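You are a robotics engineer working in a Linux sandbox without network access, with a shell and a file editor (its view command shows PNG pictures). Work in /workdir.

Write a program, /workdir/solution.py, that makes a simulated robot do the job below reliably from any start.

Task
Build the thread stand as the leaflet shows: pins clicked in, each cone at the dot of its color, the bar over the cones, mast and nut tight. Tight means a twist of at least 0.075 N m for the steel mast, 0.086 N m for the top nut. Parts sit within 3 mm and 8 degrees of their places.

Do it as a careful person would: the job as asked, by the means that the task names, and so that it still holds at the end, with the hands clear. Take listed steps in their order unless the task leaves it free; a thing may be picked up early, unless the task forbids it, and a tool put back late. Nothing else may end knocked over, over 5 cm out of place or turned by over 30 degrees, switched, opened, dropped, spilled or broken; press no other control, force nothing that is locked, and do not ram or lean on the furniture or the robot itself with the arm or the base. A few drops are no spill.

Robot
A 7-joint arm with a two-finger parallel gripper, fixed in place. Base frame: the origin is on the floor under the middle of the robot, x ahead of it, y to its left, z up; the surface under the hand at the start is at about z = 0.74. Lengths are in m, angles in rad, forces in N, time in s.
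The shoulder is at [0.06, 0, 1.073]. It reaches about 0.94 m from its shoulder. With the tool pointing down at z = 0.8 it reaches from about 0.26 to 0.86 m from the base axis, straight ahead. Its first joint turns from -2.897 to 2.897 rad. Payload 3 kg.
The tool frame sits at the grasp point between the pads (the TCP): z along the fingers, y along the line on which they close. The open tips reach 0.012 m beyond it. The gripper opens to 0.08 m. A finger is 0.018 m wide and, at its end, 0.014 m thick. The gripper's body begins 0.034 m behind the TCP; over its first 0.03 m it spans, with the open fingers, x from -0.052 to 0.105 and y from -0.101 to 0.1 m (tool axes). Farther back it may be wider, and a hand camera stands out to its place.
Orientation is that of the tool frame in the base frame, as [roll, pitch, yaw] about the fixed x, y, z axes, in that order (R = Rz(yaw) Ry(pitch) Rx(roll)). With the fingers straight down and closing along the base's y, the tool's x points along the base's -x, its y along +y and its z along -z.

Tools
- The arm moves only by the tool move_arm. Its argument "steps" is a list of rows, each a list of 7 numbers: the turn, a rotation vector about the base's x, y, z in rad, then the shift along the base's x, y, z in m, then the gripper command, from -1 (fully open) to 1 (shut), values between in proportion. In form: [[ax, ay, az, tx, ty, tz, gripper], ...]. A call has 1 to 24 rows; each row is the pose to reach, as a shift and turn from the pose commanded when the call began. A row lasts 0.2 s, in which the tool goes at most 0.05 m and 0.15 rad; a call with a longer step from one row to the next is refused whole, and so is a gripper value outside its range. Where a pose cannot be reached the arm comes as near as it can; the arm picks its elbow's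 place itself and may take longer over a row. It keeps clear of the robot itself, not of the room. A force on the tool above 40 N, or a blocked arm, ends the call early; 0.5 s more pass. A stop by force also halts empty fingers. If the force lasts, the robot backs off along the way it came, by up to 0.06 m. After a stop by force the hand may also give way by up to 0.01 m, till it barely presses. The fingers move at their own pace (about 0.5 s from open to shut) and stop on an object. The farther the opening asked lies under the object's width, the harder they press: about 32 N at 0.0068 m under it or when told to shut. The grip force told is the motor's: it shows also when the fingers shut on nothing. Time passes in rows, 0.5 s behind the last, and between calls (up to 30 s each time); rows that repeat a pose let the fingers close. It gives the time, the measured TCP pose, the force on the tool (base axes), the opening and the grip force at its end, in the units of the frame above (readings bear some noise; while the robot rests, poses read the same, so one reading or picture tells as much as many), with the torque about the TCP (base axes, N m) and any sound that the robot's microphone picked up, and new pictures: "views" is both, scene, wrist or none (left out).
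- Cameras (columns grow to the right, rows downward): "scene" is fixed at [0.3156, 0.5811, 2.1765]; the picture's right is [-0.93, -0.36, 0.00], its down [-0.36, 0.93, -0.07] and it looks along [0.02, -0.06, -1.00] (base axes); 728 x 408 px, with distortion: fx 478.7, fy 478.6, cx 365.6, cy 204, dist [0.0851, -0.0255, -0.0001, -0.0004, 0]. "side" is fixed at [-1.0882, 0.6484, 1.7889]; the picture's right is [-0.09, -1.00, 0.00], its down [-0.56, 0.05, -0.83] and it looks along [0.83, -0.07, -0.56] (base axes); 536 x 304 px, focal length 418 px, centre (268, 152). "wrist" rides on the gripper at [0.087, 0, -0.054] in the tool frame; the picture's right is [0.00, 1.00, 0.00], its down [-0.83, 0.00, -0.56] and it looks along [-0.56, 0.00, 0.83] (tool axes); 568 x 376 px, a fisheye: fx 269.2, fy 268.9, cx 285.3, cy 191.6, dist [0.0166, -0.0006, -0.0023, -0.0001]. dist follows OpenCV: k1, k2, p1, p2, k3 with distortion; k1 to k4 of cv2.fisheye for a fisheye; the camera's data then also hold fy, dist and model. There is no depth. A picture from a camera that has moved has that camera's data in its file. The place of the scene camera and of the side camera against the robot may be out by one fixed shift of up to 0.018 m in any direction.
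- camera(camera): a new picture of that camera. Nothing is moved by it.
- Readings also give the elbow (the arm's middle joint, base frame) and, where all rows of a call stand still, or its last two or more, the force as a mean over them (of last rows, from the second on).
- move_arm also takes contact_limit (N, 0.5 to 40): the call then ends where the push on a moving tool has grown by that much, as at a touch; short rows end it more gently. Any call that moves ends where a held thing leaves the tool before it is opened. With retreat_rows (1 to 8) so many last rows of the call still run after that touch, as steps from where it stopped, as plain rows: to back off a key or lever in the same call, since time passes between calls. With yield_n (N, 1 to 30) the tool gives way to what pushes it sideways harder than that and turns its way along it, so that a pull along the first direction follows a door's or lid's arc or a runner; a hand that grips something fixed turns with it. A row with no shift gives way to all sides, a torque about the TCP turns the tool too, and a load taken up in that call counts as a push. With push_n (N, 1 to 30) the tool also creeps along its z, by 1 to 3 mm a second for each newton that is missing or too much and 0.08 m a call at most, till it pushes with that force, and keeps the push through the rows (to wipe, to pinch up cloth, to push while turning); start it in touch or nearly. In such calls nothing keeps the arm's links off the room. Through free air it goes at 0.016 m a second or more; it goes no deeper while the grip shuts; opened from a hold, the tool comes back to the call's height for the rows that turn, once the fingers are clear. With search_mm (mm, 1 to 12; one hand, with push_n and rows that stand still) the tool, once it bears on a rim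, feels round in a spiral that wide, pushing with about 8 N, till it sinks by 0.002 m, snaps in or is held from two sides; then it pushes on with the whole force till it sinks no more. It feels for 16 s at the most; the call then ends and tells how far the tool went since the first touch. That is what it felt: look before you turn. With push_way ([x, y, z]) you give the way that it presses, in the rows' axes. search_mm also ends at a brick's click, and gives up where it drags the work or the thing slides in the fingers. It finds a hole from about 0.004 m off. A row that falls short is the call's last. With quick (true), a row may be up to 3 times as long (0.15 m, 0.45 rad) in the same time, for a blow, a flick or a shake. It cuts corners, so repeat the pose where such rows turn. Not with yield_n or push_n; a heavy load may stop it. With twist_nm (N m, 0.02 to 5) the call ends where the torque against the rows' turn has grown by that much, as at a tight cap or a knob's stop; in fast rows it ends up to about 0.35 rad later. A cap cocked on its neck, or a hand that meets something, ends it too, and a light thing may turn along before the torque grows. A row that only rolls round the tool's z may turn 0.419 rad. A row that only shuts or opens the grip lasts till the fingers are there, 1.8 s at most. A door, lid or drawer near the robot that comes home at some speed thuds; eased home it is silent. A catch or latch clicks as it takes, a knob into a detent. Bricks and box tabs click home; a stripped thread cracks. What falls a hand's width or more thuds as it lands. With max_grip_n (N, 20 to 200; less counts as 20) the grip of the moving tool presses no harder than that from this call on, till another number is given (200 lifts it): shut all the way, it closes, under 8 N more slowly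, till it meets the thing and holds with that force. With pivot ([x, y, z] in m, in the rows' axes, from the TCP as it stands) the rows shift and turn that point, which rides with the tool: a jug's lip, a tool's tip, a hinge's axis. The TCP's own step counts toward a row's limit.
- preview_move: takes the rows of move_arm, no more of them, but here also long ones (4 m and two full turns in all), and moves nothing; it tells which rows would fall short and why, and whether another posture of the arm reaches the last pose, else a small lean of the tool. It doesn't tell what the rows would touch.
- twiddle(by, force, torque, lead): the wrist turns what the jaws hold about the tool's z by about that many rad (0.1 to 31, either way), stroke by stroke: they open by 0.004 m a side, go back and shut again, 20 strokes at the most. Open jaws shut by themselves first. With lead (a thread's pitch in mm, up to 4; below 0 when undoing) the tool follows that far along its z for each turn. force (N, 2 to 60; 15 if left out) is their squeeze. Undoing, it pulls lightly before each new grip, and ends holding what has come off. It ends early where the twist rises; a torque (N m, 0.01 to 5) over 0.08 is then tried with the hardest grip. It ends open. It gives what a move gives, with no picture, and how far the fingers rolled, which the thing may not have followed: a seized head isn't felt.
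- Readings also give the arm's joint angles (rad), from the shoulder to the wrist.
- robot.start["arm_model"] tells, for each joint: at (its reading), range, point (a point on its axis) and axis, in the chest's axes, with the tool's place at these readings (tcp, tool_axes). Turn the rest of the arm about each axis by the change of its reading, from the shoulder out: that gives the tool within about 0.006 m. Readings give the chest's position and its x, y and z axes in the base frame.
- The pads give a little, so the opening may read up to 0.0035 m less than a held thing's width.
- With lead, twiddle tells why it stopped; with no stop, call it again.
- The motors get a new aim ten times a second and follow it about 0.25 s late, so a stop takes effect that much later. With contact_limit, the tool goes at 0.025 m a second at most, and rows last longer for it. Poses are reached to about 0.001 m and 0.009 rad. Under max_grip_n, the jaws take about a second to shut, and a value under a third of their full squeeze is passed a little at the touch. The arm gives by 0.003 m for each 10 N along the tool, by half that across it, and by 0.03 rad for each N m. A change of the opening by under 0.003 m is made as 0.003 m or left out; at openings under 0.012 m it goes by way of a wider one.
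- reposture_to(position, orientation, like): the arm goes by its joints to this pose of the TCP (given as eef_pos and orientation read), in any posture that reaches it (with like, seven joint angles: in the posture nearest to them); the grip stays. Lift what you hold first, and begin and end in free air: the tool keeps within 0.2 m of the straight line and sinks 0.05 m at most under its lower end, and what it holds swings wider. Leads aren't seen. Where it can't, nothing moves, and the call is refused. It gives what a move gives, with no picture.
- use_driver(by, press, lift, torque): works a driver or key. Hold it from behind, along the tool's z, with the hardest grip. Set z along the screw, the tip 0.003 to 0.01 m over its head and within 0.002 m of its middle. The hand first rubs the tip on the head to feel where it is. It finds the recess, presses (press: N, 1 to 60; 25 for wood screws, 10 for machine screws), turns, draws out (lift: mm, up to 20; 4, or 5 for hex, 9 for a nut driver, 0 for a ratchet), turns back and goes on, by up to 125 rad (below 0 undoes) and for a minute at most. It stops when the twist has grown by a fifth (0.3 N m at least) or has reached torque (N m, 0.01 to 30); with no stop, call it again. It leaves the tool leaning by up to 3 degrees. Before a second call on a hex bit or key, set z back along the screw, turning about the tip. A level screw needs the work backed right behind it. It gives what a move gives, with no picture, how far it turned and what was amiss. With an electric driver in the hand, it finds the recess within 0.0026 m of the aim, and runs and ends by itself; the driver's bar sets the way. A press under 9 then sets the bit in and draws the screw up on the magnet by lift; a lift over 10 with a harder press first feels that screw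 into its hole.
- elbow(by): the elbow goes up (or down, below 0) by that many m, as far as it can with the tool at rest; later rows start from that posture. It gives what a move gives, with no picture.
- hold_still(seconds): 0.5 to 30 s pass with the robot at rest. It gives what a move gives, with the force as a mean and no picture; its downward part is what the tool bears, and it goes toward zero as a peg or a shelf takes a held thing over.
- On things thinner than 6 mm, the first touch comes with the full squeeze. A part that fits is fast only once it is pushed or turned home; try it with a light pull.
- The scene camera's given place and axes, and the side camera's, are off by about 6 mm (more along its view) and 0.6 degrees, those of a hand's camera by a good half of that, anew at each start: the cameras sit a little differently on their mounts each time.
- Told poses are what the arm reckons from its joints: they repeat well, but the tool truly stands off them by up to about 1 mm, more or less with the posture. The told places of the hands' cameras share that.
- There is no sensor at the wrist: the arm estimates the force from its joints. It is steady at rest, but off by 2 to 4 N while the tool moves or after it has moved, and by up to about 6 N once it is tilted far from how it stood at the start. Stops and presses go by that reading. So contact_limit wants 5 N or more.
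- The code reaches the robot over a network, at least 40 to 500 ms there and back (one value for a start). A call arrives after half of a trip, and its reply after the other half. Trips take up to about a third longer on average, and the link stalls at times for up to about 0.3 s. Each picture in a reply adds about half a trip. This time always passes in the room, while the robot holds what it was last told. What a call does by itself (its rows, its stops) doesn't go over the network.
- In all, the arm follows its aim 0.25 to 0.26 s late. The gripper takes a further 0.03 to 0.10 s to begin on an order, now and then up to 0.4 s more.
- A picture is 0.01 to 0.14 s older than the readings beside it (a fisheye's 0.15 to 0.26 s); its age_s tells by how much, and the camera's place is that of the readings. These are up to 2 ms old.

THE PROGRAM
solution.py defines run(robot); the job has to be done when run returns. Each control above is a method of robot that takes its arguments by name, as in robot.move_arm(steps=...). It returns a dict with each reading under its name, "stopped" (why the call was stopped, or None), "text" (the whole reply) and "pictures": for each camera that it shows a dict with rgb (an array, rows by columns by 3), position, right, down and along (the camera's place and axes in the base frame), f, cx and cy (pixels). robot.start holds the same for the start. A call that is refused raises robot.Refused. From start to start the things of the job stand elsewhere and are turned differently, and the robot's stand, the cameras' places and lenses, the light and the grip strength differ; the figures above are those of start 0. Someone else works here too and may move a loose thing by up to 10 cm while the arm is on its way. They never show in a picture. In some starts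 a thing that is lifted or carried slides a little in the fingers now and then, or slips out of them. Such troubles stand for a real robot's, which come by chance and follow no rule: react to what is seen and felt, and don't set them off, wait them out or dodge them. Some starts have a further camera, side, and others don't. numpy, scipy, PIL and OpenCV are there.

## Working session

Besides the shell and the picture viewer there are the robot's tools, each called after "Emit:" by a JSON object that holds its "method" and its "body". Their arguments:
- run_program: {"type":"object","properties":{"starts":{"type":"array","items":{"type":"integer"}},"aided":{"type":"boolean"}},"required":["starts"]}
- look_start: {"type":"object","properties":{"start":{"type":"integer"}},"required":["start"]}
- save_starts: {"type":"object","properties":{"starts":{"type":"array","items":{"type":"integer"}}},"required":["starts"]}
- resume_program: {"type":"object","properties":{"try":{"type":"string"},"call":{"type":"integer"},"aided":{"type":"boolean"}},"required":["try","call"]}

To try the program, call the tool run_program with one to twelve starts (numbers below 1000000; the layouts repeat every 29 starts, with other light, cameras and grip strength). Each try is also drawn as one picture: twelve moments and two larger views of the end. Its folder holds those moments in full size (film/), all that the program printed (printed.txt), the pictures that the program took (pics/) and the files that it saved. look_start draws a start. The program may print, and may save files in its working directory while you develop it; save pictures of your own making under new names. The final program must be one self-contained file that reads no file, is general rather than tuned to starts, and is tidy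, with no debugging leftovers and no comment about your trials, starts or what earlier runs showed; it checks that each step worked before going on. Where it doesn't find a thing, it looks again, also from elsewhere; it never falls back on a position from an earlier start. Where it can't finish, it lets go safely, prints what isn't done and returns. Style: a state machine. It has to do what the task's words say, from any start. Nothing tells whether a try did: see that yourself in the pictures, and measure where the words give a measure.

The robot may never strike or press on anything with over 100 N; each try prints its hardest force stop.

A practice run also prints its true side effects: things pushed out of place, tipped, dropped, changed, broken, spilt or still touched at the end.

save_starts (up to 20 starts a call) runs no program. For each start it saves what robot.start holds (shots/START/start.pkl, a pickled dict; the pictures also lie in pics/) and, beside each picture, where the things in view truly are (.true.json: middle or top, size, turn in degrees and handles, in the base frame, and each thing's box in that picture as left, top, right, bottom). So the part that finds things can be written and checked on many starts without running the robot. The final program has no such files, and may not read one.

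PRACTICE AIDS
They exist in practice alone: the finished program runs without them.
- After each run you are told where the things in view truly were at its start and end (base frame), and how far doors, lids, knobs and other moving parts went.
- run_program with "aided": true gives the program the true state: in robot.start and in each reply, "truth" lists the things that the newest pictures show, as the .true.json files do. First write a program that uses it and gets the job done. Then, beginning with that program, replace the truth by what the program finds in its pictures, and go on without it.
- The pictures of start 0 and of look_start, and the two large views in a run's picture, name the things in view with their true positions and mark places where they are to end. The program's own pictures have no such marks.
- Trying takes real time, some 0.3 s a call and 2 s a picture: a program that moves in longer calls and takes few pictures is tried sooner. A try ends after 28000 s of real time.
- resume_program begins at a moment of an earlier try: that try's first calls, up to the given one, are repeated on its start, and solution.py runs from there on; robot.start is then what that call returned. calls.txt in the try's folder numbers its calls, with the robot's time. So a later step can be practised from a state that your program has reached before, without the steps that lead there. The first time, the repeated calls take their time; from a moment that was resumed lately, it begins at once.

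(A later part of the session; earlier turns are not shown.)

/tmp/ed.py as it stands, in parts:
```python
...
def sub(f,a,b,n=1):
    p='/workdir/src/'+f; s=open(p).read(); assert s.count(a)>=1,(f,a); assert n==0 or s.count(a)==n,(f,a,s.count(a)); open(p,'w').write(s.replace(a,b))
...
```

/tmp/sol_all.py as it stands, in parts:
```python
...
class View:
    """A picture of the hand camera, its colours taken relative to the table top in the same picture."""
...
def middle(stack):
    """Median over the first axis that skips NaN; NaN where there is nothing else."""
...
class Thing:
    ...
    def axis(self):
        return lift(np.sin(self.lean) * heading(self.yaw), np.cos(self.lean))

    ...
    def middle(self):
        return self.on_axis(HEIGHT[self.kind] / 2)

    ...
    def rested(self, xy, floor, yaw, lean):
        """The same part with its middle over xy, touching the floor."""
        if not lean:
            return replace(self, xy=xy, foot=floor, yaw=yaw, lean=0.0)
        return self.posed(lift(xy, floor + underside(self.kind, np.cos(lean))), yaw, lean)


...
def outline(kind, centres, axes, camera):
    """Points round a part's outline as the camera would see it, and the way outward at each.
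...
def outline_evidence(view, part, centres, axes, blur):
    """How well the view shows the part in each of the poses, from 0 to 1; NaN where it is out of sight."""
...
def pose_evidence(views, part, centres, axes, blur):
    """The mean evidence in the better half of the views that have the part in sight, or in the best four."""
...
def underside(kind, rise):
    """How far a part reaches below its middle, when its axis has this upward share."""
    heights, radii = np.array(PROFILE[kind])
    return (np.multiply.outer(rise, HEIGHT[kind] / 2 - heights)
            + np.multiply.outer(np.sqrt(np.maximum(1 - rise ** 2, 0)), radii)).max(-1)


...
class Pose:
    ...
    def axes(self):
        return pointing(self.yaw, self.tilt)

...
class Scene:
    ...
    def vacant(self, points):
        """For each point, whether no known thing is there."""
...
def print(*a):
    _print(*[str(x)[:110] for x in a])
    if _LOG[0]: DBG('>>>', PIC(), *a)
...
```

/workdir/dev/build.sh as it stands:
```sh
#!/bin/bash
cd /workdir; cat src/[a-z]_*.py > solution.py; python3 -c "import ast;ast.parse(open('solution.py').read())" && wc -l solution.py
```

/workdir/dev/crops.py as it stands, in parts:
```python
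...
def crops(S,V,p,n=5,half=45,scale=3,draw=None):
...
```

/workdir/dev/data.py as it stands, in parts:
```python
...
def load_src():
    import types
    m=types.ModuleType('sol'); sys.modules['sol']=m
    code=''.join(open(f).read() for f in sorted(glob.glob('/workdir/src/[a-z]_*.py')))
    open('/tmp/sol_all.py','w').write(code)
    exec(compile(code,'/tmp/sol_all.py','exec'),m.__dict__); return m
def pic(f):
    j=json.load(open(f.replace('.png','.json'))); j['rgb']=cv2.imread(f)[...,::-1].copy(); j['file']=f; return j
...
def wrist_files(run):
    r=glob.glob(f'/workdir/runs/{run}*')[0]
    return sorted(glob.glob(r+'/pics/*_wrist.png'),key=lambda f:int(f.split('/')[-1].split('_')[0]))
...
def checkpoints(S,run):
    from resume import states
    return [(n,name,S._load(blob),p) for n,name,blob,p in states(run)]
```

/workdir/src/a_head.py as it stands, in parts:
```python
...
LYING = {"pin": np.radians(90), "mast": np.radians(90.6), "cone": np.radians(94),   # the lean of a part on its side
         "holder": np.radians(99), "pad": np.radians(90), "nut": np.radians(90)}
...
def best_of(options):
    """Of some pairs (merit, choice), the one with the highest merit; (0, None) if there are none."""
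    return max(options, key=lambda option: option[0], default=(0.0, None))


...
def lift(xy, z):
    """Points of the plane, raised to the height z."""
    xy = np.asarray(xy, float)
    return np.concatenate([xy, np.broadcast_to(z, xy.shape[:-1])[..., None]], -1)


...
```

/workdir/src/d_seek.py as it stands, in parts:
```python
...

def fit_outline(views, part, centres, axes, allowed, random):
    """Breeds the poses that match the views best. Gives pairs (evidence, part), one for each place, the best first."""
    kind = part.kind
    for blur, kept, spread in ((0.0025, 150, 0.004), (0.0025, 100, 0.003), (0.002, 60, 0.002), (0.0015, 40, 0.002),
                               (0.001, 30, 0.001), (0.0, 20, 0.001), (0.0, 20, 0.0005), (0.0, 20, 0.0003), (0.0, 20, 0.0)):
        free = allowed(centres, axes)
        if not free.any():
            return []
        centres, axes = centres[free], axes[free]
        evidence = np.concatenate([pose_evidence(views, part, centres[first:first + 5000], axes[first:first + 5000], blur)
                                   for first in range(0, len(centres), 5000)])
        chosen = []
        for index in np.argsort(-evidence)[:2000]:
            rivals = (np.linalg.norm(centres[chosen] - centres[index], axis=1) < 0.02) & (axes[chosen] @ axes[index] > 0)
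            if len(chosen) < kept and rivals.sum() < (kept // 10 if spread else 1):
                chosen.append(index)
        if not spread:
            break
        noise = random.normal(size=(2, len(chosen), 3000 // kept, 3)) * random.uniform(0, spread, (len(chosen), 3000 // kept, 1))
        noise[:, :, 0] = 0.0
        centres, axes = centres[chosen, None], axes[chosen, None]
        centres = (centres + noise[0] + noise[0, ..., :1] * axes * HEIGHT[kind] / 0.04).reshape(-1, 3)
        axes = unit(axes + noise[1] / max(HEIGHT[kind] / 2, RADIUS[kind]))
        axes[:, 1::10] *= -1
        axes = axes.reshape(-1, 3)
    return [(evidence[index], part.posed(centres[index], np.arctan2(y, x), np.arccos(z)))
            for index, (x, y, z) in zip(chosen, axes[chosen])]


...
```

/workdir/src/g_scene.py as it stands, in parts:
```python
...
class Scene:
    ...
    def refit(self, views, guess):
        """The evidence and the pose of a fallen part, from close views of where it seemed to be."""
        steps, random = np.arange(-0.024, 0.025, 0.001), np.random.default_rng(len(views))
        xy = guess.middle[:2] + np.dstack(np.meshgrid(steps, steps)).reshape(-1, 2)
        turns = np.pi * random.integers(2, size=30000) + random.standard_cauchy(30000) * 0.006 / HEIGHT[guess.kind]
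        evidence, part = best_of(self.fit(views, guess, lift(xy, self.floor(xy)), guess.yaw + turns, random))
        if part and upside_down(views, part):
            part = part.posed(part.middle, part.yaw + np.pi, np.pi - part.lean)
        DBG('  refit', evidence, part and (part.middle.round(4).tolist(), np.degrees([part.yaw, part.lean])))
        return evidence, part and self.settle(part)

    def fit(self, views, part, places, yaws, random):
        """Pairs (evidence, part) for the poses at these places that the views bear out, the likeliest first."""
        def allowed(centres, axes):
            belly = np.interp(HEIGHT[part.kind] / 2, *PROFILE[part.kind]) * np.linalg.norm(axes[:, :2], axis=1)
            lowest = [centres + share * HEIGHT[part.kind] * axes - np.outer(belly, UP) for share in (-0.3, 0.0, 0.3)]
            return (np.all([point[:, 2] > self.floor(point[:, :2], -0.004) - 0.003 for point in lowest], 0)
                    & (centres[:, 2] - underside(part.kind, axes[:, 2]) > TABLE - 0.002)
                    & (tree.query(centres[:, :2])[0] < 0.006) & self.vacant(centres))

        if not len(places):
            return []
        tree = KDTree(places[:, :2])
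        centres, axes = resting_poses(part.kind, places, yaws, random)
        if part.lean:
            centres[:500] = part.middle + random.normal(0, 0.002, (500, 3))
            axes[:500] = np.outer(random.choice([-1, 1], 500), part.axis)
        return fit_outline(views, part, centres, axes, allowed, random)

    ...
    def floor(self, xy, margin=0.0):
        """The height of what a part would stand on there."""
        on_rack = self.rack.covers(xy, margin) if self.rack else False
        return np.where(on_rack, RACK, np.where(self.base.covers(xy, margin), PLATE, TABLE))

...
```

```bash
cd /workdir && cat src/z_debug.py; cat dev/close.py; cat dev/resume.py; cat dev/brief.py; cat dev/exp_drop.py; nproc
```

```text
_N = [0, 0]
np.set_printoptions(precision=2, suppress=True, linewidth=200)
_LOG = [None]
def DBG(*a):
    t = ' '.join(str(round(float(x), 4) if isinstance(x, (float, np.floating)) else x) for x in a).replace('np.float64', '').replace('array', '')
    if _LOG[0]: _LOG[0].write(t + '\n'); _LOG[0].flush()
    else: _print(t)
import builtins
_print = builtins.print
def print(*a):
    _print(*[str(x)[:110] for x in a])
    if _LOG[0]: DBG('>>>', PIC(), *a)
def PIC(): return f'c{_N[0]}/p{_N[1]}'
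def SWIVEL(b):
    q = b.arm.reply['joint angles']; pose = b.arm.pose; po = b.planner.posture(pose)
    if po is None: return 'unreach'
    line = unit(po.wrist - b.planner.shoulder); e = np.array(b.arm.reply['elbow']) - b.planner.shoulder
    up = unit(UP - line * line[2]); return 'swivel %.0f' % np.degrees(np.arctan2(e @ np.cross(up, line), e @ up))
class _Counting:
    def __init__(s, r): s.r = r; s.start = r.start; s.Refused = getattr(r, 'Refused', Exception)
    def __getattr__(s, n):
        f = getattr(s.r, n)
        def g(**k):
            _N[0] += 1
            if n == 'move_arm' and _DROP[0] is not None and len(k['steps']) > _DROP[0]:
                j, _DROP[0] = _DROP[0], None
                rows = [list(r) for r in k['steps'][:j + 3]]; shut = rows[0][6]
                rows += [list(rows[-1]) for _ in range(j + 3 - len(rows))]
                for r in rows[j:]: r[6] = 1 - _DROP[1] / 0.04
                o = f(steps=rows, views='none'); DBG('   ** DROP', PIC(), o.get('heard'), o['eef_pos'])
                o = f(steps=[[0, 0, 0, 0, 0, 0, shut]] * 3, views='none'); _N[0] += 1
                o['stopped'] = 'the held thing left the tool'
                return o
            if n == 'move_arm' and _DROP[0] is not None: _DROP[0] -= len(k['steps'])
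            o = f(**k)
            for t in o.get('truth') or []:
                if t['name'] != 'x' and _LOG[0]:
                    with open('truth.jsonl', 'a') as h: h.write(json.dumps([_N[1], t]) + '\n')
            if 'wrist' in (o.get('pictures') or {}): _N[1] += 1; o['pictures']['wrist']['_n'] = _N[1]
            if 'out of reach' in o['text'] and n != 'elbow': DBG('   !!', _N[0], n, 'out of reach', o['joint angles'])
            if 'left the tool' in o['text'] and 'contact_limit' in k: DBG('   !!', _N[0], n, 'left tool in touch move')
            if _N[0] >= _UNTIL: raise _Stop()
            if o.get('heard') and o['heard'] != 'snap' or o.get('stopped') and 'contact_limit' not in k and 'push_n' not in k and n == 'move_arm': DBG('   !!', _N[0], n, o.get('heard'), o.get('stopped'))
            return o
        return g
_DROP = [None, 0.0]
_DROPS = {}     # (kind, n-th carry) -> share of the way
_CARRIES = {}
import json
_hover, _follow = Builder.hover, Arm.follow
def _hover2(b, *a):
    key = (b.load.kind, _CARRIES.get(b.load.kind, 0))
    if getattr(b.load, 'seen', None) is None:
        b.load.seen = True; _CARRIES[key[0]] = key[1] + 1
        if key in _DROPS: b.arm.share = _DROPS[key]; _DROP[1] = HANDLING[key[0]].opening
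    return _hover(b, *a)
def _follow2(arm, legs, **k):
    share = arm.__dict__.pop('share', None)
    if share is not None: _DROP[0] = int(share * sum(len(l) // 2 + 2 for l in legs if len(l) > 1))
    return _follow(arm, legs, **k)
Builder.hover, Arm.follow = _hover2, _follow2
import pickle, sys, types, io, base64, zlib
_CL = [Scene, Thing, Pose, Load, Job, Planner, Arm, Builder, State]
class _P(pickle.Pickler):
    def persistent_id(s, o):
        if isinstance(o, type) and o in _CL: return o.__name__
        if isinstance(o, State): return 'State.' + o.name
        if isinstance(o, _Counting): return 'None'
        if isinstance(o, View): return '_view(%r, %r)' % (o.picture.get('_n'), o.gap)
    def reducer_override(s, o):
        if type(o) in _CL and not isinstance(o, State):
            d = dict(o.__dict__)
            if type(o) is Arm: d['reply'] = {k: v for k, v in d['reply'].items() if k != 'pictures'}
            return (object.__new__, (type(o),), d)
        return NotImplemented
class _U(pickle.Unpickler):
    def persistent_load(s, p): return eval(p)
def _view(n, gap):
    v = object.__new__(View); v.picture = {'_n': n}; v.gap = gap; return v
def _revive(b, root):
    import glob
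    F = sorted(glob.glob(root + '/pics/*_wrist.png'), key=lambda f: int(f.split('/')[-1].split('_')[0]))
    for _, v in getattr(b, 'tour', []):
        n = v.picture['_n']; p = json.load(open(F[n].replace('.png', '.json'))); p['rgb'] = cv2.imread(F[n])[..., ::-1].copy(); p['_n'] = n
        v.__init__(p, b.scene.mount, b.scene.table, v.gap)
    b.root = root
    if not hasattr(b.scene, 'kit'):
        c = copy.copy(b.scene); c.kit = []; c.fitted = []; c.map([v for _, v in b.tour]); b.scene.kit = c.loose
    b.views = []
def _dump(o):
    f = io.BytesIO(); _P(f).dump(o); return f.getvalue()
def _load(b): return _U(io.BytesIO(b)).load()
def CHECKPOINT(b, state):
    if _LOG[0]:
        with open('states.pkl', 'ab') as f: pickle.dump((_N[0], state.name, _dump(b), _N[1]), f)
_RESUME = None
_UNTIL = 1e9
class _Stop(Exception): pass
def run(robot):
    try: _run(robot)
    except _Stop: pass
def _run(robot):
    _LOG[0] = open('debug.txt', 'w')
    r = _Counting(robot)
    if 'SETUP' in globals(): SETUP(robot)
    if _RESUME is None:
        return EXPERIMENT(Builder(r)) if 'EXPERIMENT' in globals() else Builder(r).run()
    n, name, blob, p = pickle.loads(zlib.decompress(base64.b64decode(_RESUME)))
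    b = _load(blob); _revive(b, getattr(b, 'root', _ROOT)); b.arm.robot = r; b.arm.reply = robot.start; _N[0] = n
    if 'EXPERIMENT' in globals(): return EXPERIMENT(b)
    b.run(State[name])

def SURVEYED(b):
    c = b.scene
    DBG('survey', PIC(), *[f"{t.kind[:4]}({t.xy[0]:.3f},{t.xy[1]:.3f}" + (f",{np.degrees(t.yaw):.0f})" if t.yaw else f",z{t.foot:.3f})" if t.foot > 0.741 else ")") for t in c.things()[:3] + c.loose])
def CHOSEN(b, merit):
    j = b.job; az = b.planner.polar
    DBG(f'== {j.thing.kind} {j.station} from {j.thing.xy.round(3)} r {az(j.thing.xy)[0]:.2f} tilt {np.degrees(j.pick.tilt):.0f}/{np.degrees(j.place.tilt):.0f} lean {np.degrees(j.thing.lean):.0f} merit {merit:.2f} rel {np.degrees(wrap(j.pick.yaw - az(j.thing.xy)[1])):.0f} -> {np.degrees(wrap(j.place.yaw - az(j.place.position)[1])):.0f}', j.place.position[:2] if j.station is None else '')
# usage: close.py RUN CALL : redo the refit that ended at that call's CHOOSE checkpoint, with overlays. extra args: picture indices
import sys,time,re; sys.path.insert(0,'/workdir/dev')
from crops import *
S=load_src(); run=sys.argv[1]
C=[c for c in checkpoints(S,run) if c[0]<=int(sys.argv[2]) and c[1]=='CHOOSE'][-1]; sc=C[2].scene; F=wrist_files(run)
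t=[t for t in sc.loose if t.origin][-1]; sc.loose.remove(t)
idx=[int(a) for a in sys.argv[3:]] or range(C[3]-3,C[3]+1)
V=[S.View(pic(F[i]),sc.mount,sc.table,0.08) for i in idx]
e,n=sc.refit(V,t); rows=[]
for p in (t,n):
    print([round(float(S.outline_evidence(v,p,p.middle[None],p.axis[None],0)[0]),2) for v in V],[v.sample(p.middle[None])[0].round(2).tolist() for v in V])
    half=int(np.clip(S.HEIGHT[p.kind]*1400,55,180))
    rows.append(crops(S,V,p.middle,4,half,max(1,180//half),draw=lambda v:S.outline(p.kind,p.middle[None],p.axis[None],v.position)[0]))
cv2.imwrite('v/a.png',np.vstack(rows))
# usage: resume.py RUN [CALL [STATE] [experiment.py]] : builds solution.py that goes on from that checkpoint
import sys,pickle,glob,base64,zlib,subprocess
def states(run):
    f=open(glob.glob(f'/workdir/runs/{run}*')[0]+'/states.pkl','rb'); L=[]
    while True:
        try: L.append(pickle.load(f))
        except EOFError: return L
if __name__=='__main__':
    L=states(sys.argv[1])
    if len(sys.argv)<3: print(' '.join(f'{n}:{s[:4]}' for n,s,_,_ in L)); sys.exit()
    c=int(sys.argv[2]); want=[a for a in sys.argv[3:] if a.isupper()]
    item=[x for x in L if x[0]<=c and (not want or x[1]==want[0])][-1]
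    subprocess.run('/workdir/dev/build.sh')
    with open('/workdir/solution.py','a') as f:
        f.write('\n_RESUME = %r\n'%base64.b64encode(zlib.compress(pickle.dumps(item))))
        f.write('_ROOT = %r\n'%glob.glob(f'/workdir/runs/{sys.argv[1]}*')[0])
        for a in sys.argv[3:]:
            if a.startswith('until='): f.write(f'_UNTIL = {a[6:]}\n')
            if a.endswith('.py'): f.write(open(a).read())
    print('resume at call',item[0],item[1])
# usage: brief.py RUNPREFIX... : the noteworthy lines of debug.txt
import sys,glob,re
for pre in sys.argv[1:]:
  for r in sorted(glob.glob(f'/workdir/runs/{pre}*')):
    print('---',r.split('/')[-1]); job=''; shown=False; lastjob=None; n=0
    for l in open(r+'/debug.txt'):
        l=l.rstrip()
        if l.startswith('=='):
            job=l; shown=' None ' in l
            if shown: print(job[3:90])
            continue
        if 'held thing left' in l and 'pad' in job and l.strip().startswith('!!'): continue
        if re.match(r'\s*(>>>|!!|search|lost|\*\* (?!unwo)|touch|dragged|there False)',l) or 'skew' in l and abs(float(l.split()[-1]))>2.5:
            if not shown and job: print(job[3:70]); shown=True
            n=n+1 if job==lastjob else 0; lastjob=job
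            if n<9 or "built" in l or "Not done" in l: print("  ",l.strip()[:115])
            last=l

def EXPERIMENT(b):
    rng = np.random.default_rng(int(abs(b.arm.position).sum() * 1e6) % 100000)
    import os; DBG(os.getcwd(), os.path.exists('/workdir/runs/032_start10/pics'))
    b.explore()
    sc = b.scene
    for kind in ("mast", "pin", "pin", "holder", "cone", "pad", "nut"):
        try:
            x = rng.choice(PLACES[kind]); places = b.place_grips(kind, x, sc)
            things = [t for t in sc.loose if t.kind == kind]
            merit, b.job = best_of(b.match(t, x, b.pick_grips(t, sc.obstacles(but=t)), places) for t in things[:2])
            if not merit: continue
            _DROPS[kind, _CARRIES.get(kind, 0)] = rng.uniform(0.1, 0.85)
            DBG('==', kind, _DROPS)
            b.inspect(); b.pick(); b.carry()
            b.let_go()
        except Setback as e:
            DBG('   setback', e)
            b.load = None
        b.arm.set_jaws(0.08); b.unwind()
    DBG('SURVEY', PIC())
    CHECKPOINT(b, State.SURVEY)
    b.survey()
    CHECKPOINT(b, State.CHOOSE)
2
```

```bash
cd /workdir && dev/build.sh && time python3 dev/close.py 036_start13 97 47 48 49 50; python3 dev/brief.py 036 | head -60; cat dev/crops.py; grep -n "refit\|close\|seek" runs/036*/debug.txt
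```

```text
2504 solution.py
  refit 0.2923 ([0.8524, 0.0223, 0.7556], ([-174.6 ,   84.39]))
[0.12, 0.35, 0.36, 0.31] [[-0.5299999713897705, 0.1599999964237213, 0.07999999821186066], [0.1599999964237213, 0.17000000178813934, 0.09000000357627869], [0.23000000417232513, 0.17000000178813934, 0.09000000357627869], [0.10999999940395355, 0.1599999964237213, 0.09000000357627869]]
[0.17, 0.39, 0.35, 0.26] [[-0.5400000214576721, 0.1599999964237213, 0.07999999821186066], [0.1599999964237213, 0.17000000178813934, 0.09000000357627869], [0.23999999463558197, 0.17000000178813934, 0.07999999821186066], [0.10999999940395355, 0.1599999964237213, 0.09000000357627869]]
--- 036_start13
holder None from [0.67 0.46] r 0.76 tilt 4/4 lean 0 merit 0.94 rel 18 -> 10 [0.55 0.58]
holder None from [0.78 0.35] r 0.80 tilt 8/8 lean 0 merit 0.54 rel 9 -> 99 [0.78 0.02]
   !! 57 move_arm thud stopped in row 3: the held thing left the tool; the commanded pose is now the measured one
   >>> c58/p27 set_down: the holder slipped out of the fingers
   ** unwind [-0.01  0.76  0.    1.42  0.17  0.99 -1.84]
holder None from [0.87 0.02] r 0.81 tilt 8/-49 lean 86 merit 0.20 rel 4 -> -94 [0.78 0.
   ** steer 4 c114/p56 [-0.7, -1.2, 1.1] stopped in row 2: the force on the tool changed by as much as was asked; the 
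   ** steer 4 c115/p56 [-0.5, -1.0, 0.2] stopped in row 2: the force on the tool changed by as much as was asked; the 
   ** unwind [ 0.02  1.06 -0.2   1.24  1.1   1.26  0.89]
pin -0.125 from [0.33 0.69] r 0.74 tilt 0/0 lean 0 merit 0.95 rel 6
   search [ 0.08  3.44 -5.6 ]   it sank and bears again, or is h
pad -0.125 from [0.51 0.75] r 0.87 tilt -35/-35 lean 0 merit 0.32 r
   >>> c328/p119 pick: no free place to look from
   ** unwind [ 1.    0.76  0.04  1.43 -0.33  0.36 -2.72]
pad -0.125 from [0.51 0.75] r 0.87 tilt -35/-35 lean 0 merit 0.27 r
   >>> c353/p139 inspect: no free place to look from
   ** unwind [ 0.97  0.27  0.09  1.93 -0.37  0.36 -2.65]
pad None from [0.51 0.75] r 0.87 tilt -35/-35 lean 0 merit 0.36 rel 166 -> 129 [0.36 0.
   !! 416 move_arm left tool in touch move
   ** steer 1 c416/p168 [-0.5, 1.0, 2.6] stopped in row 2: the held thing left the tool; the commanded pose is now the
   ** steer 4 c420/p168 [-1.9, 0.3, 3.7] stopped in row 2: the force on the tool changed by as much as was asked; the 
   ** steer 4 c421/p168 [-0.3, -0.3, 2.6] stopped in row 2: the force on the tool changed by as much as was asked; the
   >>> c422/p168 set_down: the pad slipped out of the fingers
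   ** unwind [ 1.51  0.75 -0.45  2.   -1.07  0.24 -1.07]
pad 0.125 from [0.36 0.54] r 0.62 tilt 8/8 lean 0 merit 0.76 rel 39
   >>> c461/p191 carry: stopped on the way (stopped in row 5: the held thing left the tool; the commanded pose is now 
   !! 462 move_arm left tool in touch move
   >>> c466/p191 carry: stopped on the way (stopped in row 5: the held thing left the tool; the commanded pose is now 
   !! 467 move_arm left tool in touch move
   >>> c471/p191 set_down: stopped on the way (stopped in row 5: the held thing left the tool; the commanded pose is n
   >>> c476/p192 carry: stopped on the way (stopped in row 5: the held thing left the tool; the commanded pose is now 
   !! 477 move_arm left tool in touch move
   >>> c481/p192 set_down: stopped on the way (stopped in row 6: the held thing left the tool; the commanded pose is n
   >>> c486/p193 carry: stopped on the way (stopped in row 4: the held thing left the tool; the commanded pose is now 
   >>> c510/p194 Not done: 1 x pad, 4 x holder, 4 x cone, 1 x bar, 1 x nut
--- 036_start5
pin 0.055 from [0.22 0.71] r 0.73 tilt -30/-30 lean 0 merit 0.71 re
   !! 95 move_arm thud stopped in row 1: the held thing left the tool; the commanded pose is now the measured one
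   >>> c96/p36 carry: the pin slipped out of the fingers
   ** unwind [0.76 0.09 0.26 2.16 0.54 1.12 1.  ]
pad -0.125 from [0.28 0.79] r 0.82 tilt -12/-12 lean 0 merit 0.45 r
   >>> c259/p89 inspect: the pad is no longer where it was
   ** unwind [ 1.3   1.04  0.03  1.18 -0.17  0.74 -2.59]
cone 0.125 from [0.6  0.43] r 0.69 tilt 4/4 lean 0 merit 0.91 rel 2
   !! 510 move_arm None stopped in row 7: the held thing left the tool; the commanded pose is now the measured one
   >>> c511/p167 carry: the cone slipped out of the fingers
   ** unwind [ 0.66  0.5   0.    1.68  0.03  0.91 -0.41]
   >>> c543/p190 choose: no cone is to be seen
   ** unwind [ 0.29  1.15 -0.14  0.8   0.14  1.2  -2.56]
   >>> c573/p213 choose: no cone is to be seen
   ** unwind [ 0.27  1.13 -0.1   0.82  0.09  1.18 -2.54]
   >>> c613/p244 choose: no cone is to be seen
   ** unwind [ 0.17  1.13  0.09  0.84 -0.09  1.18 -2.48]
   >>> c824/p405 Not done: 1 x cone, 1 x bar, 1 x nut
import sys; sys.path.insert(0,'/workdir/dev')
from data import *
def survey_views(S,run):
    C=checkpoints(S,run); sc=C[-1][2].scene; a,b=C[-2][3]+1,C[-1][3]+1
    return sc,[S.View(pic(f),sc.mount,sc.table) for f in wrist_files(run)[a:b]]
def crops(S,V,p,n=5,half=45,scale=3,draw=None):
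    p=np.array(p,float); out=[]
    W=[v for v in V if v.project(p[None])[1][0]]
    W=sorted(W,key=lambda v:np.linalg.norm(v.position-p))[:n]
    for v in W:
        u=v.project(p[None])[0][0].round().astype(int)
        im=np.pad(v.picture['rgb'][...,::-1],((half,half),(half,half),(0,0)))[u[1]:u[1]+2*half,u[0]:u[0]+2*half]
        im=cv2.resize(im,None,fx=scale,fy=scale,interpolation=cv2.INTER_CUBIC)
        if draw is not None:
            for q in (v.project(draw(v).reshape(-1,3))[0]-u+half+0.5)*scale-0.5: cv2.circle(im,tuple(np.round(q).astype(int).tolist()),1,(0,0,255),-1)
        out.append(im)
    out+=[np.zeros((2*half*scale,2*half*scale,3),np.uint8)]*(n-len(out))
    return np.hstack(out)
def first_views(S,run,sc):
    import re
    r=glob.glob(f'/workdir/runs/{run}*')[0]; n=int(re.search(r'views (\d+)',open(r+'/debug.txt').read()).group(1))
    return [S.View(pic(f),sc.mount,sc.table) for f in wrist_files(run)[1:n+1]]
def tour_views(S,run):
    C=checkpoints(S,run); B=C[-1][2]; S._revive(B,glob.glob(f'/workdir/runs/{run}*')[0]); sc=B.scene; a=C[-2][3]+1
    V=[S.View(pic(f),sc.mount,sc.table,0.08) for f in wrist_files(run)[a:a+len(B.tour)]]
    for v,(_,e) in zip(V,B.tour): v.earlier=e
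    return B,V
runs/036_start13/debug.txt:23:  seek holder [((0.45), [0.857, 0.022, 0.755]), ((0.37), [0.851, 0.034, 0.761]), ((0.3), [0.864, 0.02, 0.754])]
runs/036_start13/debug.txt:24:  refit 0.2849 ([0.8523, 0.0221, 0.7552], ([-174.73,   85.77]))
runs/036_start13/debug.txt:25:  close c92/p50
runs/036_start13/debug.txt:26:  refit 0.1283 ([0.5466, 0.576, 0.7769], ([140.04,  97.51]))
runs/036_start13/debug.txt:27:  close c97/p54
runs/036_start5/debug.txt:44:  seek pin [((0.61), [0.198, 0.509, 0.747]), ((0.61), [0.198, 0.509, 0.748]), ((0.49), [0.198, 0.502, 0.766])]
runs/036_start5/debug.txt:45:  refit 0.5513 ([0.1978, 0.5107, 0.7445], ([152.51,  91.38]))
runs/036_start5/debug.txt:46:  close c129/p59
runs/036_start5/debug.txt:243:  seek cone [((0.63), [0.915, 0.165, 0.762]), ((0.44), [0.912, 0.163, 0.764]), ((0.44), [0.905, 0.173, 0.777])]
runs/036_start5/debug.txt:244:  refit 0.5068 ([0.9141, 0.1656, 0.7616], ([77.48, 94.25]))
runs/036_start5/debug.txt:245:  close c543/p190
runs/036_start5/debug.txt:251:  seek cone [((0.64), [0.914, 0.165, 0.763]), ((0.46), [0.913, 0.162, 0.762]), ((0.43), [0.9, 0.172, 0.776])]
runs/036_start5/debug.txt:252:  refit 0.5201 ([0.9149, 0.1651, 0.7611], ([78.32, 93.71]))
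runs/036_start5/debug.txt:253:  close c573/p213
runs/036_start5/debug.txt:259:  seek cone [((0.64), [0.914, 0.165, 0.764]), ((0.48), [0.909, 0.165, 0.767]), ((0.46), [0.903, 0.173, 0.779])]
runs/036_start5/debug.txt:260:  refit 0.5258 ([0.915, 0.1655, 0.7609], ([78.01, 93.75]))
runs/036_start5/debug.txt:261:  close c613/p244
runs/036_start5/debug.txt:266:  seek cone [((0.65), [0.915, 0.164, 0.762]), ((0.5), [0.915, 0.161, 0.761]), ((0.46), [0.902, 0.173, 0.771])]
runs/036_start5/debug.txt:267:  refit 0.5109 ([0.9153, 0.1652, 0.7609], ([78.44, 93.43]))
runs/036_start5/debug.txt:268:  close c654/p276
runs/036_start5/debug.txt:273:  seek cone [((0.65), [0.914, 0.165, 0.763]), ((0.48), [0.902, 0.159, 0.777]), ((0.45), [0.912, 0.16, 0.764])]
runs/036_start5/debug.txt:274:  refit 0.5119 ([0.9151, 0.1651, 0.7612], ([78.27, 93.56]))
runs/036_start5/debug.txt:275:  close c696/p309
runs/036_start5/debug.txt:281:  seek cone [((0.63), [0.914, 0.165, 0.764]), ((0.5), [0.912, 0.169, 0.762]), ((0.46), [0.901, 0.16, 0.778])]
runs/036_start5/debug.txt:282:  refit 0.5184 ([0.9149, 0.1653, 0.7611], ([78.1 , 93.67]))
runs/036_start5/debug.txt:283:  close c736/p340
runs/036_start5/debug.txt:288:  seek cone [((0.65), [0.915, 0.164, 0.762]), ((0.48), [0.903, 0.159, 0.777]), ((0.46), [0.909, 0.174, 0.769])]
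runs/036_start5/debug.txt:289:  refit 0.5182 ([0.915, 0.1653, 0.7613], ([78.28, 93.66]))
runs/036_start5/debug.txt:290:  close c777/p372
runs/036_start5/debug.txt:297:  seek cone [((0.66), [0.915, 0.164, 0.763]), ((0.49), [0.912, 0.169, 0.762]), ((0.49), [0.9, 0.159, 0.775])]
runs/036_start5/debug.txt:298:  refit 0.5304 ([0.9148, 0.1653, 0.7614], ([78.22, 93.76]))
runs/036_start5/debug.txt:299:  close c820/p405
real	0m4.334s
user	0m3.911s
sys	0m0.591s
```

View /workdir/v/a.png

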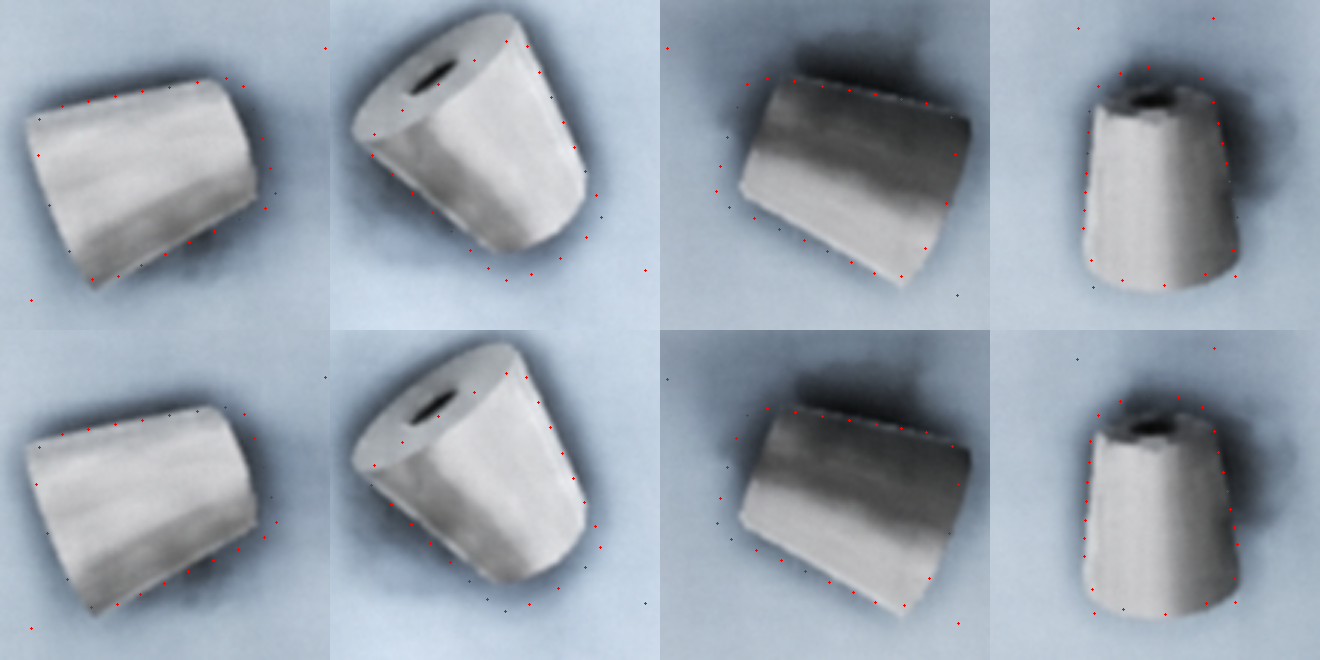

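```bash
cd /workdir && cat > /tmp/t1.py <<'E'
import sys; sys.path.insert(0,'/workdir/dev')
from crops import *
S=load_src(); run='036_start13'
C=[c for c in checkpoints(S,run) if c[0]<=97 and c[1]=='CHOOSE'][-1]; sc=C[2].scene; F=wrist_files(run)
t=[t for t in sc.loose if t.origin][-1]; sc.loose.remove(t)
V=[S.View(pic(F[i]),sc.mount,sc.table,0.08) for i in (47,48,49,50)]
import itertools
P=[t.rested(np.array([x,y]),0.74,np.radians(a),S.LYING['holder']) for x in np.arange(0.850,0.864,0.0005) for y in np.arange(0.019,0.026,0.0005) for a in np.arange(178,194,2)]
c=np.array([p.middle for p in P]); a=np.array([p.axis for p in P])
for blur in (0.0025,0.0015,0.001,0):
    e=S.pose_evidence(V,t,c,a,blur); i=e.argmax(); print(blur,e[i],c[i].round(4).tolist(),np.degrees(P[i].yaw), 'old', S.pose_evidence(V,t,t.middle[None],t.axis[None],blur))
p=P[i]
print([round(float(S.outline_evidence(v,p,p.middle[None],p.axis[None],0)[0]),2) for v in V])
cv2.imwrite('v/a.png',crops(S,V,p.middle,4,55,3,draw=lambda v:S.outline(p.kind,p.middle[None],p.axis[None],v.position)[0]))
print(S.underside('holder',p.axis[2]), sc.vacant(p.middle[None]))
E
python3 /tmp/t1.py
```

```text
0.0025 0.4045184582465713 [0.8575, 0.022, 0.7534] 190.0 old [0.4]
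0.0015 0.46616106583630174 [0.8565, 0.0225, 0.7534] 186.0 old [0.37]
0.001 0.49737634438109846 [0.856, 0.0225, 0.7534] 184.0 old [0.33]
0 0.42823842891897435 [0.856, 0.0225, 0.7534] 184.0 old [0.28]
[0.37, 0.47, 0.48, 0.39]
0.013367523187190209 [ True]
```

View /workdir/v/a.png

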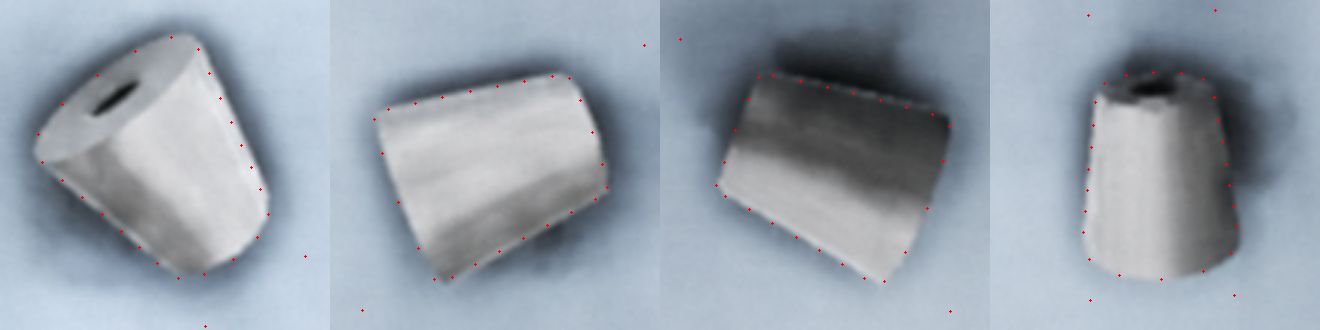

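```bash
cd /workdir && cat > /tmp/e9.py <<'E'
import sys; sys.path.insert(0,'/workdir/dev')
from ed import *
sub('src/d_seek.py','def fit_outline(views, part, centres, axes, allowed, random):','def fit_outline(views, part, centres, axes, allowed, random, softness):')
sub('src/d_seek.py','''        evidence = np.concatenate([pose_evidence(views, part, centres[first:first + 5000], axes[first:first + 5000], blur)
                                   for first in range(0, len(centres), 5000)])''','''        batches = [slice(first, first + 5000) for first in range(0, len(centres), 5000)]
        evidence = np.concatenate([pose_evidence(views, part, centres[batch], axes[batch], softness * blur)
                                   for batch in batches])''')
sub('src/g_scene.py','''        evidence, part = best_of(self.fit(views, guess, lift(xy, self.floor(xy)), guess.yaw + turns, random))
''','''        places, yaws = lift(xy, self.floor(xy)), guess.yaw + turns
        evidence, part = best_of(found for softness in (1.0, 0.5)
                                 for found in self.fit(views, guess, places, yaws, random, softness))
''')
sub('src/g_scene.py','def fit(self, views, part, places, yaws, random):','def fit(self, views, part, places, yaws, random, softness=1.0):')
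sub('src/g_scene.py','return fit_outline(views, part, centres, axes, allowed, random)','return fit_outline(views, part, centres, axes, allowed, random, softness)')
E
cat dev/ed.py; python3 /tmp/e9.py; dev/build.sh;  python3 dev/close.py 036_start13 97 47 48 49 50 | cut -c1-100; python3 dev/resume.py 036_start5 543 CHOOSE
```

```text
import re
def sub(f,a,b,n=1):
    p='/workdir/src/'+f; s=open(p).read(); assert s.count(a)>=1,(f,a); assert n==0 or s.count(a)==n,(f,a,s.count(a)); open(p,'w').write(s.replace(a,b))
def between(f,a,b,new):
    p='/workdir/src/'+f; s=open(p).read(); i=s.index(a); j=s.index(b,i) if b else len(s); open(p,'w').write(s[:i]+new+s[j:])
2504 solution.py
  refit 0.2923 ([0.8524, 0.0223, 0.7556], ([-174.6 ,   84.39]))
[0.12, 0.35, 0.36, 0.31] [[-0.5299999713897705, 0.1599999964237213, 0.07999999821186066], [0.1599999
[0.17, 0.39, 0.35, 0.26] [[-0.5400000214576721, 0.1599999964237213, 0.07999999821186066], [0.1599999
2504 solution.py
resume at call 543 CHOOSETraceback (most recent call last):
  File "/tmp/e9.py", line 3, in <module>
    sub('src/d_seek.py','def fit_outline(views, part, centres, axes, allowed, random):','def fit_outline(views, part, centres, axes, allowed, random, softness):')
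    ~~~^^^^^^^^^^^^^^^^^^^^^^^^^^^^^^^^^^^^^^^^^^^^^^^^^^^^^^^^^^^^^^^^^^^^^^^^^^^^^^^^^^^^^^^^^^^^^^^^^^^^^^^^^^^^^^^^^^^^^^^^^^^^^^^^^^^^^^^^^^^^^^^^^^^^^^^^^^^
  File "/workdir/dev/ed.py", line 3, in sub
    p='/workdir/src/'+f; s=open(p).read(); assert s.count(a)>=1,(f,a); assert n==0 or s.count(a)==n,(f,a,s.count(a)); open(p,'w').write(s.replace(a,b))
                           ~~~~^^^
FileNotFoundError: [Errno 2] No such file or directory: '/workdir/src/src/d_seek.py'
```

```bash
cd /workdir && sed -i "s#'src/#'#" /tmp/e9.py && python3 /tmp/e9.py; dev/build.sh;  python3 dev/close.py 036_start13 97 47 48 49 50 | cut -c1-100; python3 dev/resume.py 036_start5 543 CHOOSE
```

```text
2507 solution.py
  refit 0.4352 ([0.8558, 0.0226, 0.7534], ([-176.26,   99.03]))
[0.12, 0.35, 0.36, 0.31] [[-0.5299999713897705, 0.1599999964237213, 0.07999999821186066], [0.1599999
[0.37, 0.48, 0.52, 0.38] [[-0.5899999737739563, 0.17000000178813934, 0.09000000357627869], [0.150000
2507 solution.py
resume at call 543 CHOOSE
```

Emit:
{"method": "resume_program", "body": {"try": "036_start5", "call": 543}}

```text
start 5: the program ran to its end; ended at 2329 s after 242 calls; force stops 0; side effects: none; picture: runs/037_start5/film.png
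truly, at the start (base frame, m): thread stand base middle [0.347, 0.488, 0.754], turned -45.0 degrees; felt pad middle [-0.058, 0.769, 0.744], turned 58.0 degrees; cone holder middle [0.386, 0.581, 0.756], turned 28.0 degrees; yellow thread cone middle [0.659, 0.161, 0.796], turned 62.0 degrees; felt pad middle [0.014, 0.561, 0.744], turned 149.0 degrees; cone holder middle [0.468, 0.512, 0.756], turned -118.0 degrees; green thread cone middle [0.552, 0.306, 0.796], turned 2.0 degrees; felt pad middle [0.282, 0.789, 0.744], turned 96.0 degrees; cone holder middle [0.381, 0.327, 0.756], turned 90.0 degrees; red thread cone middle [0.444, 0.232, 0.796], turned -180.0 degrees; felt pad middle [0.067, 0.673, 0.744], turned -12.0 degrees; cone holder middle [0.413, 0.641, 0.756], turned 119.0 degrees; blue thread cone middle [0.601, 0.428, 0.796], turned 11.0 degrees; thread guide bar middle [0.198, 0.438, 0.745], turned -35.0 degrees; spool pin middle [0.249, 0.689, 0.788], turned -40.0 degrees; spool pin middle [0.216, 0.716, 0.788], turned -40.0 degrees
truly, at the end (base frame, m): thread stand base middle [0.346, 0.488, 0.754], turned -45.0 degrees; felt pad middle [0.307, 0.527, 0.758], turned 22.0 degrees; cone holder middle [0.308, 0.526, 0.778], turned -176.0 degrees; yellow thread cone middle [0.259, 0.576, 0.818], turned 117.0 degrees; felt pad middle [0.435, 0.4, 0.758], turned 124.0 degrees; cone holder middle [0.435, 0.399, 0.778], turned 167.0 degrees; green thread cone middle [0.307, 0.527, 0.818], turned -23.0 degrees; felt pad middle [0.258, 0.576, 0.758], turned 129.0 degrees; cone holder middle [0.386, 0.449, 0.778], turned 16.0 degrees; red thread cone middle [0.386, 0.449, 0.818], turned 115.0 degrees; felt pad middle [0.386, 0.449, 0.758], turned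 -87.0 degrees; cone holder middle [0.258, 0.576, 0.778], turned 54.0 degrees; blue thread cone middle [0.58, 0.443, 0.796], turned -60.0 degrees; thread guide bar middle [0.198, 0.438, 0.745], turned -35.0 degrees; spool pin middle [0.308, 0.526, 0.787], turned 76.0 degrees; spool pin middle [0.435, 0.399, 0.787], turned 70.0 degrees
set_down: stopped on the way (the arm fell short)
set_down: stopped on the way (the arm fell short)
set_down: no free way for the arm
set_down: no free way for the arm
set_down: stopped on the way (the arm fell short)
set_down: stopped on the way (the arm fell short)
set_down: stopped on the way (the arm fell short)
set_down: stopped on the way (the arm fell short)
set_down: stopped on the way (the arm fell short)
set_down: stopped on the way (the arm fell short)
set_down: stopped on the way (the arm fell short)
Not done: 1 x cone, 1 x bar, 1 x nut
```

```bash
cd /workdir && cut -c1-210 runs/037_start5/debug.txt | grep -v "^survey" | head -70
```

```text
== cone None from [0.9  0.11] r 0.85 tilt -45/-45 lean 94 merit -0.45 rel 150 -> 143 [0.81 0.19]
  touch [  0.3   -0.4  -11.61] [-1.1, -1.3, -1.8] None
  press [  0.3   -0.1  -14.11] [-1.2, -1.0, -1.7]
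  dragged [  0.64  -0.21 -14.11] None [0.0, -1.4, -2.9] c554/p3
   ** unwind [ 0.8   1.04 -0.67  1.61 -0.47  0.1  -1.72]
   ** unwound [ 0.32  0.12 -0.07  1.71  0.01  1.31 -0.  ]
  sits [-2.74  3.94]
  seek cone [((0.59), [0.786, 0.202, 0.762]), ((0.44), [0.782, 0.199, 0.763]), ((0.37), [0.778, 0.211, 0.778])]
  refit 0.494 ([0.7862, 0.2026, 0.7609], ([56.02, 93.49]))
  close c586/p26
== cone None from [0.76 0.16] r 0.71 tilt 0/0 lean 94 merit 0.33 rel 43 -> 51 [0.57 0.42]
  there True c588/p27
  at [-0.2   0.41 -0.1 ] swivel 16
  grip 0.0403 34.9 c594/p28
  over [-0.65 -0.26  2.47] swivel 7
  lowered [-0.75  0.14 -0.03] 
   ** unwind [ 0.81  0.76 -0.13  1.75  0.15  0.64 -0.98]
   ** unwound [ 0.75  0.12 -0.07  1.72  0.01  1.3  -0.  ]
  sits [-0.3   6.02]
  seek cone [((0.61), [0.571, 0.397, 0.762]), ((0.42), [0.567, 0.395, 0.764]), ((0.39), [0.556, 0.395, 0.778])]
  refit 0.4801 ([0.5709, 0.3978, 0.7619], ([90.66, 94.12]))
  close c644/p59
== cone None from [0.57 0.34] r 0.62 tilt -30/64 lean 94 merit 0.18 rel 57 -> -8 [0.6  0.43]
  there True c646/p60
  at [ 0.2  -0.14  0.11] swivel 19
  grip 0.0385 34.9 c652/p61
   !! 655 move_arm out of reach [0.087, 1.307, 1.478, 1.208, -1.525, 2.037, -3.639]
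   ** short c655/p61 [2.92 0.64 0.35] [-0.14 -0.06  0.46] 21 time_s: 2058.7 eef_pos: [0.5897, 0.4275, 0.9556] orientation: [-3.14, 0.508, 1.726] ft_force: [0.7, -1.6, -3.7] moment: [0.32, 0.26, -0.01] gripper_w
   ** unwind [ 0.09  1.31  1.48  1.21 -1.52  2.04 -3.64]
   !! 656 move_arm out of reach [0.08, 1.325, 1.525, 1.203, -1.56, 2.07, -3.649]
   ** short c656/p61 [ -2.1   2.3 190.1] [-0. -0.  0.] 11 time_s: 2060.4 eef_pos: [0.5918, 0.4252, 0.9655] orientation: [-3.138, 0.506, 1.726] ft_force: [-0.1, -0.9, -4.2] moment: [0.18, 0.2, 0.16] gripper_wi
   !! 657 move_arm out of reach [0.077, 1.29, 1.503, 1.201, -1.518, 2.059, -3.644]
   ** short c657/p61 [-25.55 -14.03 233.15] [-0.01  0.    0.01] 13 time_s: 2061.3 eef_pos: [0.5919, 0.4227, 0.9748] orientation: [-3.142, 0.501, 1.714] ft_force: [-0.5, -1.4, -3.7] moment: [0.11, 0.11, 0.06] gr
   ** unwound [ 0.08  1.29  1.5   1.2  -1.52  2.06 -3.64]
   !! 658 move_arm out of reach [0.075, 1.281, 1.504, 1.197, -1.511, 2.063, -3.643]
   ** short c658/p61 [-38.67 -29.23  54.2 ] [-0.   -0.    1.92] 21 time_s: 2062.7 eef_pos: [0.5925, 0.4217, 0.9806] orientation: [3.14, 0.499, 1.705] ft_force: [-0.7, -1.1, -4.3] moment: [0.13, 0.18, -0.06] gri
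   ** unwind [ 0.07  1.28  1.5   1.2  -1.51  2.06 -3.64]
   !! 659 move_arm out of reach [0.075, 1.272, 1.506, 1.194, -1.506, 2.07, -3.646]
   ** short c659/p61 [ -0.2   1.  174. ] [-0.  0. -0.] 10 time_s: 2063.6 eef_pos: [0.5927, 0.4207, 0.9866] orientation: [3.14, 0.499, 1.707] ft_force: [-0.4, -1.4, -4.4] moment: [0.13, 0.25, 0.15] gripper_wid
   !! 660 move_arm out of reach [0.072, 1.29, 1.552, 1.19, -1.536, 2.107, -3.643]
   ** short c660/p61 [-22.92 -15.32 211.85] [ 0.   -0.    0.01] 12 time_s: 2064.5 eef_pos: [0.5919, 0.4184, 0.9961] orientation: [-3.141, 0.499, 1.698] ft_force: [-0.5, -2.1, -4.2] moment: [0.09, 0.03, 0.14] gr
   ** unwound [ 0.07  1.29  1.55  1.19 -1.54  2.11 -3.64]
   !! 661 move_arm out of reach [0.072, 1.288, 1.553, 1.19, -1.536, 2.107, -3.643]
   ** short c661/p61 [-17.02 -13.58  -0.3 ] [-0.    0.    2.39] 21 time_s: 2065.5 eef_pos: [0.5919, 0.4186, 0.9964] orientation: [3.14, 0.499, 1.698] ft_force: [-0.2, -1.9, -4.3] moment: [0.07, 0.05, 0.12] grip
>>> c661/p61 set_down: stopped on the way (the arm fell short)
   !! 662 move_arm out of reach [0.072, 1.281, 1.553, 1.187, -1.531, 2.11, -3.646]
   ** short c662/p61 [  0.    1.1 165.3] [ 0. -0.  0.] 9 time_s: 2066.4 eef_pos: [0.5919, 0.4175, 1.0011] orientation: [-3.141, 0.499, 1.698] ft_force: [0.3, -1.7, -4.2] moment: [0.29, -0.03, 0.1] gripper_wi
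   !! 663 move_arm out of reach [0.065, 1.267, 1.562, 1.187, -1.517, 2.117, -3.643]
   ** short c663/p61 [-23.08 -15.45 196.95] [-0.01  0.    0.01] 11 time_s: 2067.2 eef_pos: [0.5914, 0.4155, 1.011] orientation: [3.141, 0.492, 1.689] ft_force: [-0.2, -1.4, -4.3] moment: [0.14, 0.15, -0.17] gri
   ** unwind [ 0.07  1.27  1.56  1.19 -1.52  2.12 -3.64]
   !! 664 move_arm out of reach [0.066, 1.26, 1.562, 1.18, -1.513, 2.121, -3.649]
   ** short c664/p61 [ -0.9   1.2 155.9] [0. 0. 0.] 9 time_s: 2068.0 eef_pos: [0.5923, 0.4143, 1.0151] orientation: [3.141, 0.492, 1.689] ft_force: [0.3, -1.2, -4.3] moment: [0.0, 0.2, -0.05] gripper_widt
   !! 665 move_arm out of reach [0.063, 1.248, 1.566, 1.182, -1.506, 2.126, -3.639]
   ** short c665/p61 [-15.96  -9.71 185.15] [-0.    0.01  0.01] 10 time_s: 2068.9 eef_pos: [0.5916, 0.4129, 1.0228] orientation: [3.131, 0.492, 1.675] ft_force: [0.7, -1.4, -4.0] moment: [0.09, 0.33, -0.06] gri
   ** unwound [ 0.06  1.25  1.57  1.18 -1.51  2.13 -3.64]
   !! 666 move_arm out of reach [0.063, 1.248, 1.566, 1.182, -1.506, 2.126, -3.639]
   ** short c666/p61 [-46.01 -35.99   0.2 ] [-0.01  0.    2.39] 21 time_s: 2069.9 eef_pos: [0.5915, 0.4131, 1.0226] orientation: [3.131, 0.492, 1.677] ft_force: [0.7, -1.4, -3.9] moment: [0.09, 0.33, -0.06] gri
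   ** unwind [ 0.06  1.25  1.57  1.18 -1.51  2.13 -3.64]
   !! 667 move_arm out of reach [0.065, 1.241, 1.566, 1.173, -1.504, 2.129, -3.648]
   ** short c667/p61 [ -1.3   0.8 145.1] [0. 0. 0.] 8 time_s: 2070.8 eef_pos: [0.5928, 0.4123, 1.0275] orientation: [3.131, 0.492, 1.677] ft_force: [0.3, -1.6, -3.8] moment: [0.09, 0.23, 0.15] gripper_wid
   !! 668 move_arm out of reach [0.059, 1.229, 1.573, 1.168, -1.489, 2.138, -3.639]
   ** short c668/p61 [-16.89  -8.27 171.85] [-0.01 -0.    0.02] 10 time_s: 2071.6 eef_pos: [0.5926, 0.4091, 1.0361] orientation: [3.135, 0.485, 1.661] ft_force: [0.1, -1.3, -3.5] moment: [0.27, 0.24, -0.16] gri
   ** unwound [ 0.06  1.23  1.57  1.17 -1.49  2.14 -3.64]
   !! 669 move_arm out of reach [0.058, 1.229, 1.571, 1.169, -1.489, 2.136, -3.641]
   ** short c669/p61 [-46.14 -34.89   0.  ] [-0.01  0.    2.39] 21 time_s: 2072.7 eef_pos: [0.5929, 0.4088, 1.0361] orientation: [3.133, 0.485, 1.661] ft_force: [0.2, -1.5, -3.4] moment: [0.34, 0.3, -0.17] grip
   ** unwind [ 0.06  1.23  1.57  1.17 -1.49  2.14 -3.64]
   !! 670 move_arm out of reach [0.061, 1.258, 1.618, 1.162, -1.536, 2.171, -3.643]
   ** short c670/p61 [ -0.2   1.  136.6] [ 0.  0. -0.] 8 time_s: 2073.5 eef_pos: [0.5931, 0.4078, 1.0395] orientation: [3.133, 0.487, 1.663] ft_force: [0.2, -0.7, -3.5] moment: [0.03, 0.04, 0.05] gripper_wid
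   !! 671 move_arm out of reach [0.061, 1.248, 1.62, 1.155, -1.527, 2.178, -3.641]
   ** short c671/p61 [-15.27  -9.77 161.65] [-0.   -0.    0.01] 9 time_s: 2074.3 eef_pos: [0.5923, 0.4064, 1.0463] orientation: [3.133, 0.485, 1.653] ft_force: [0.0, -0.5, -4.3] moment: [0.12, 0.28, -0.04] grip
```

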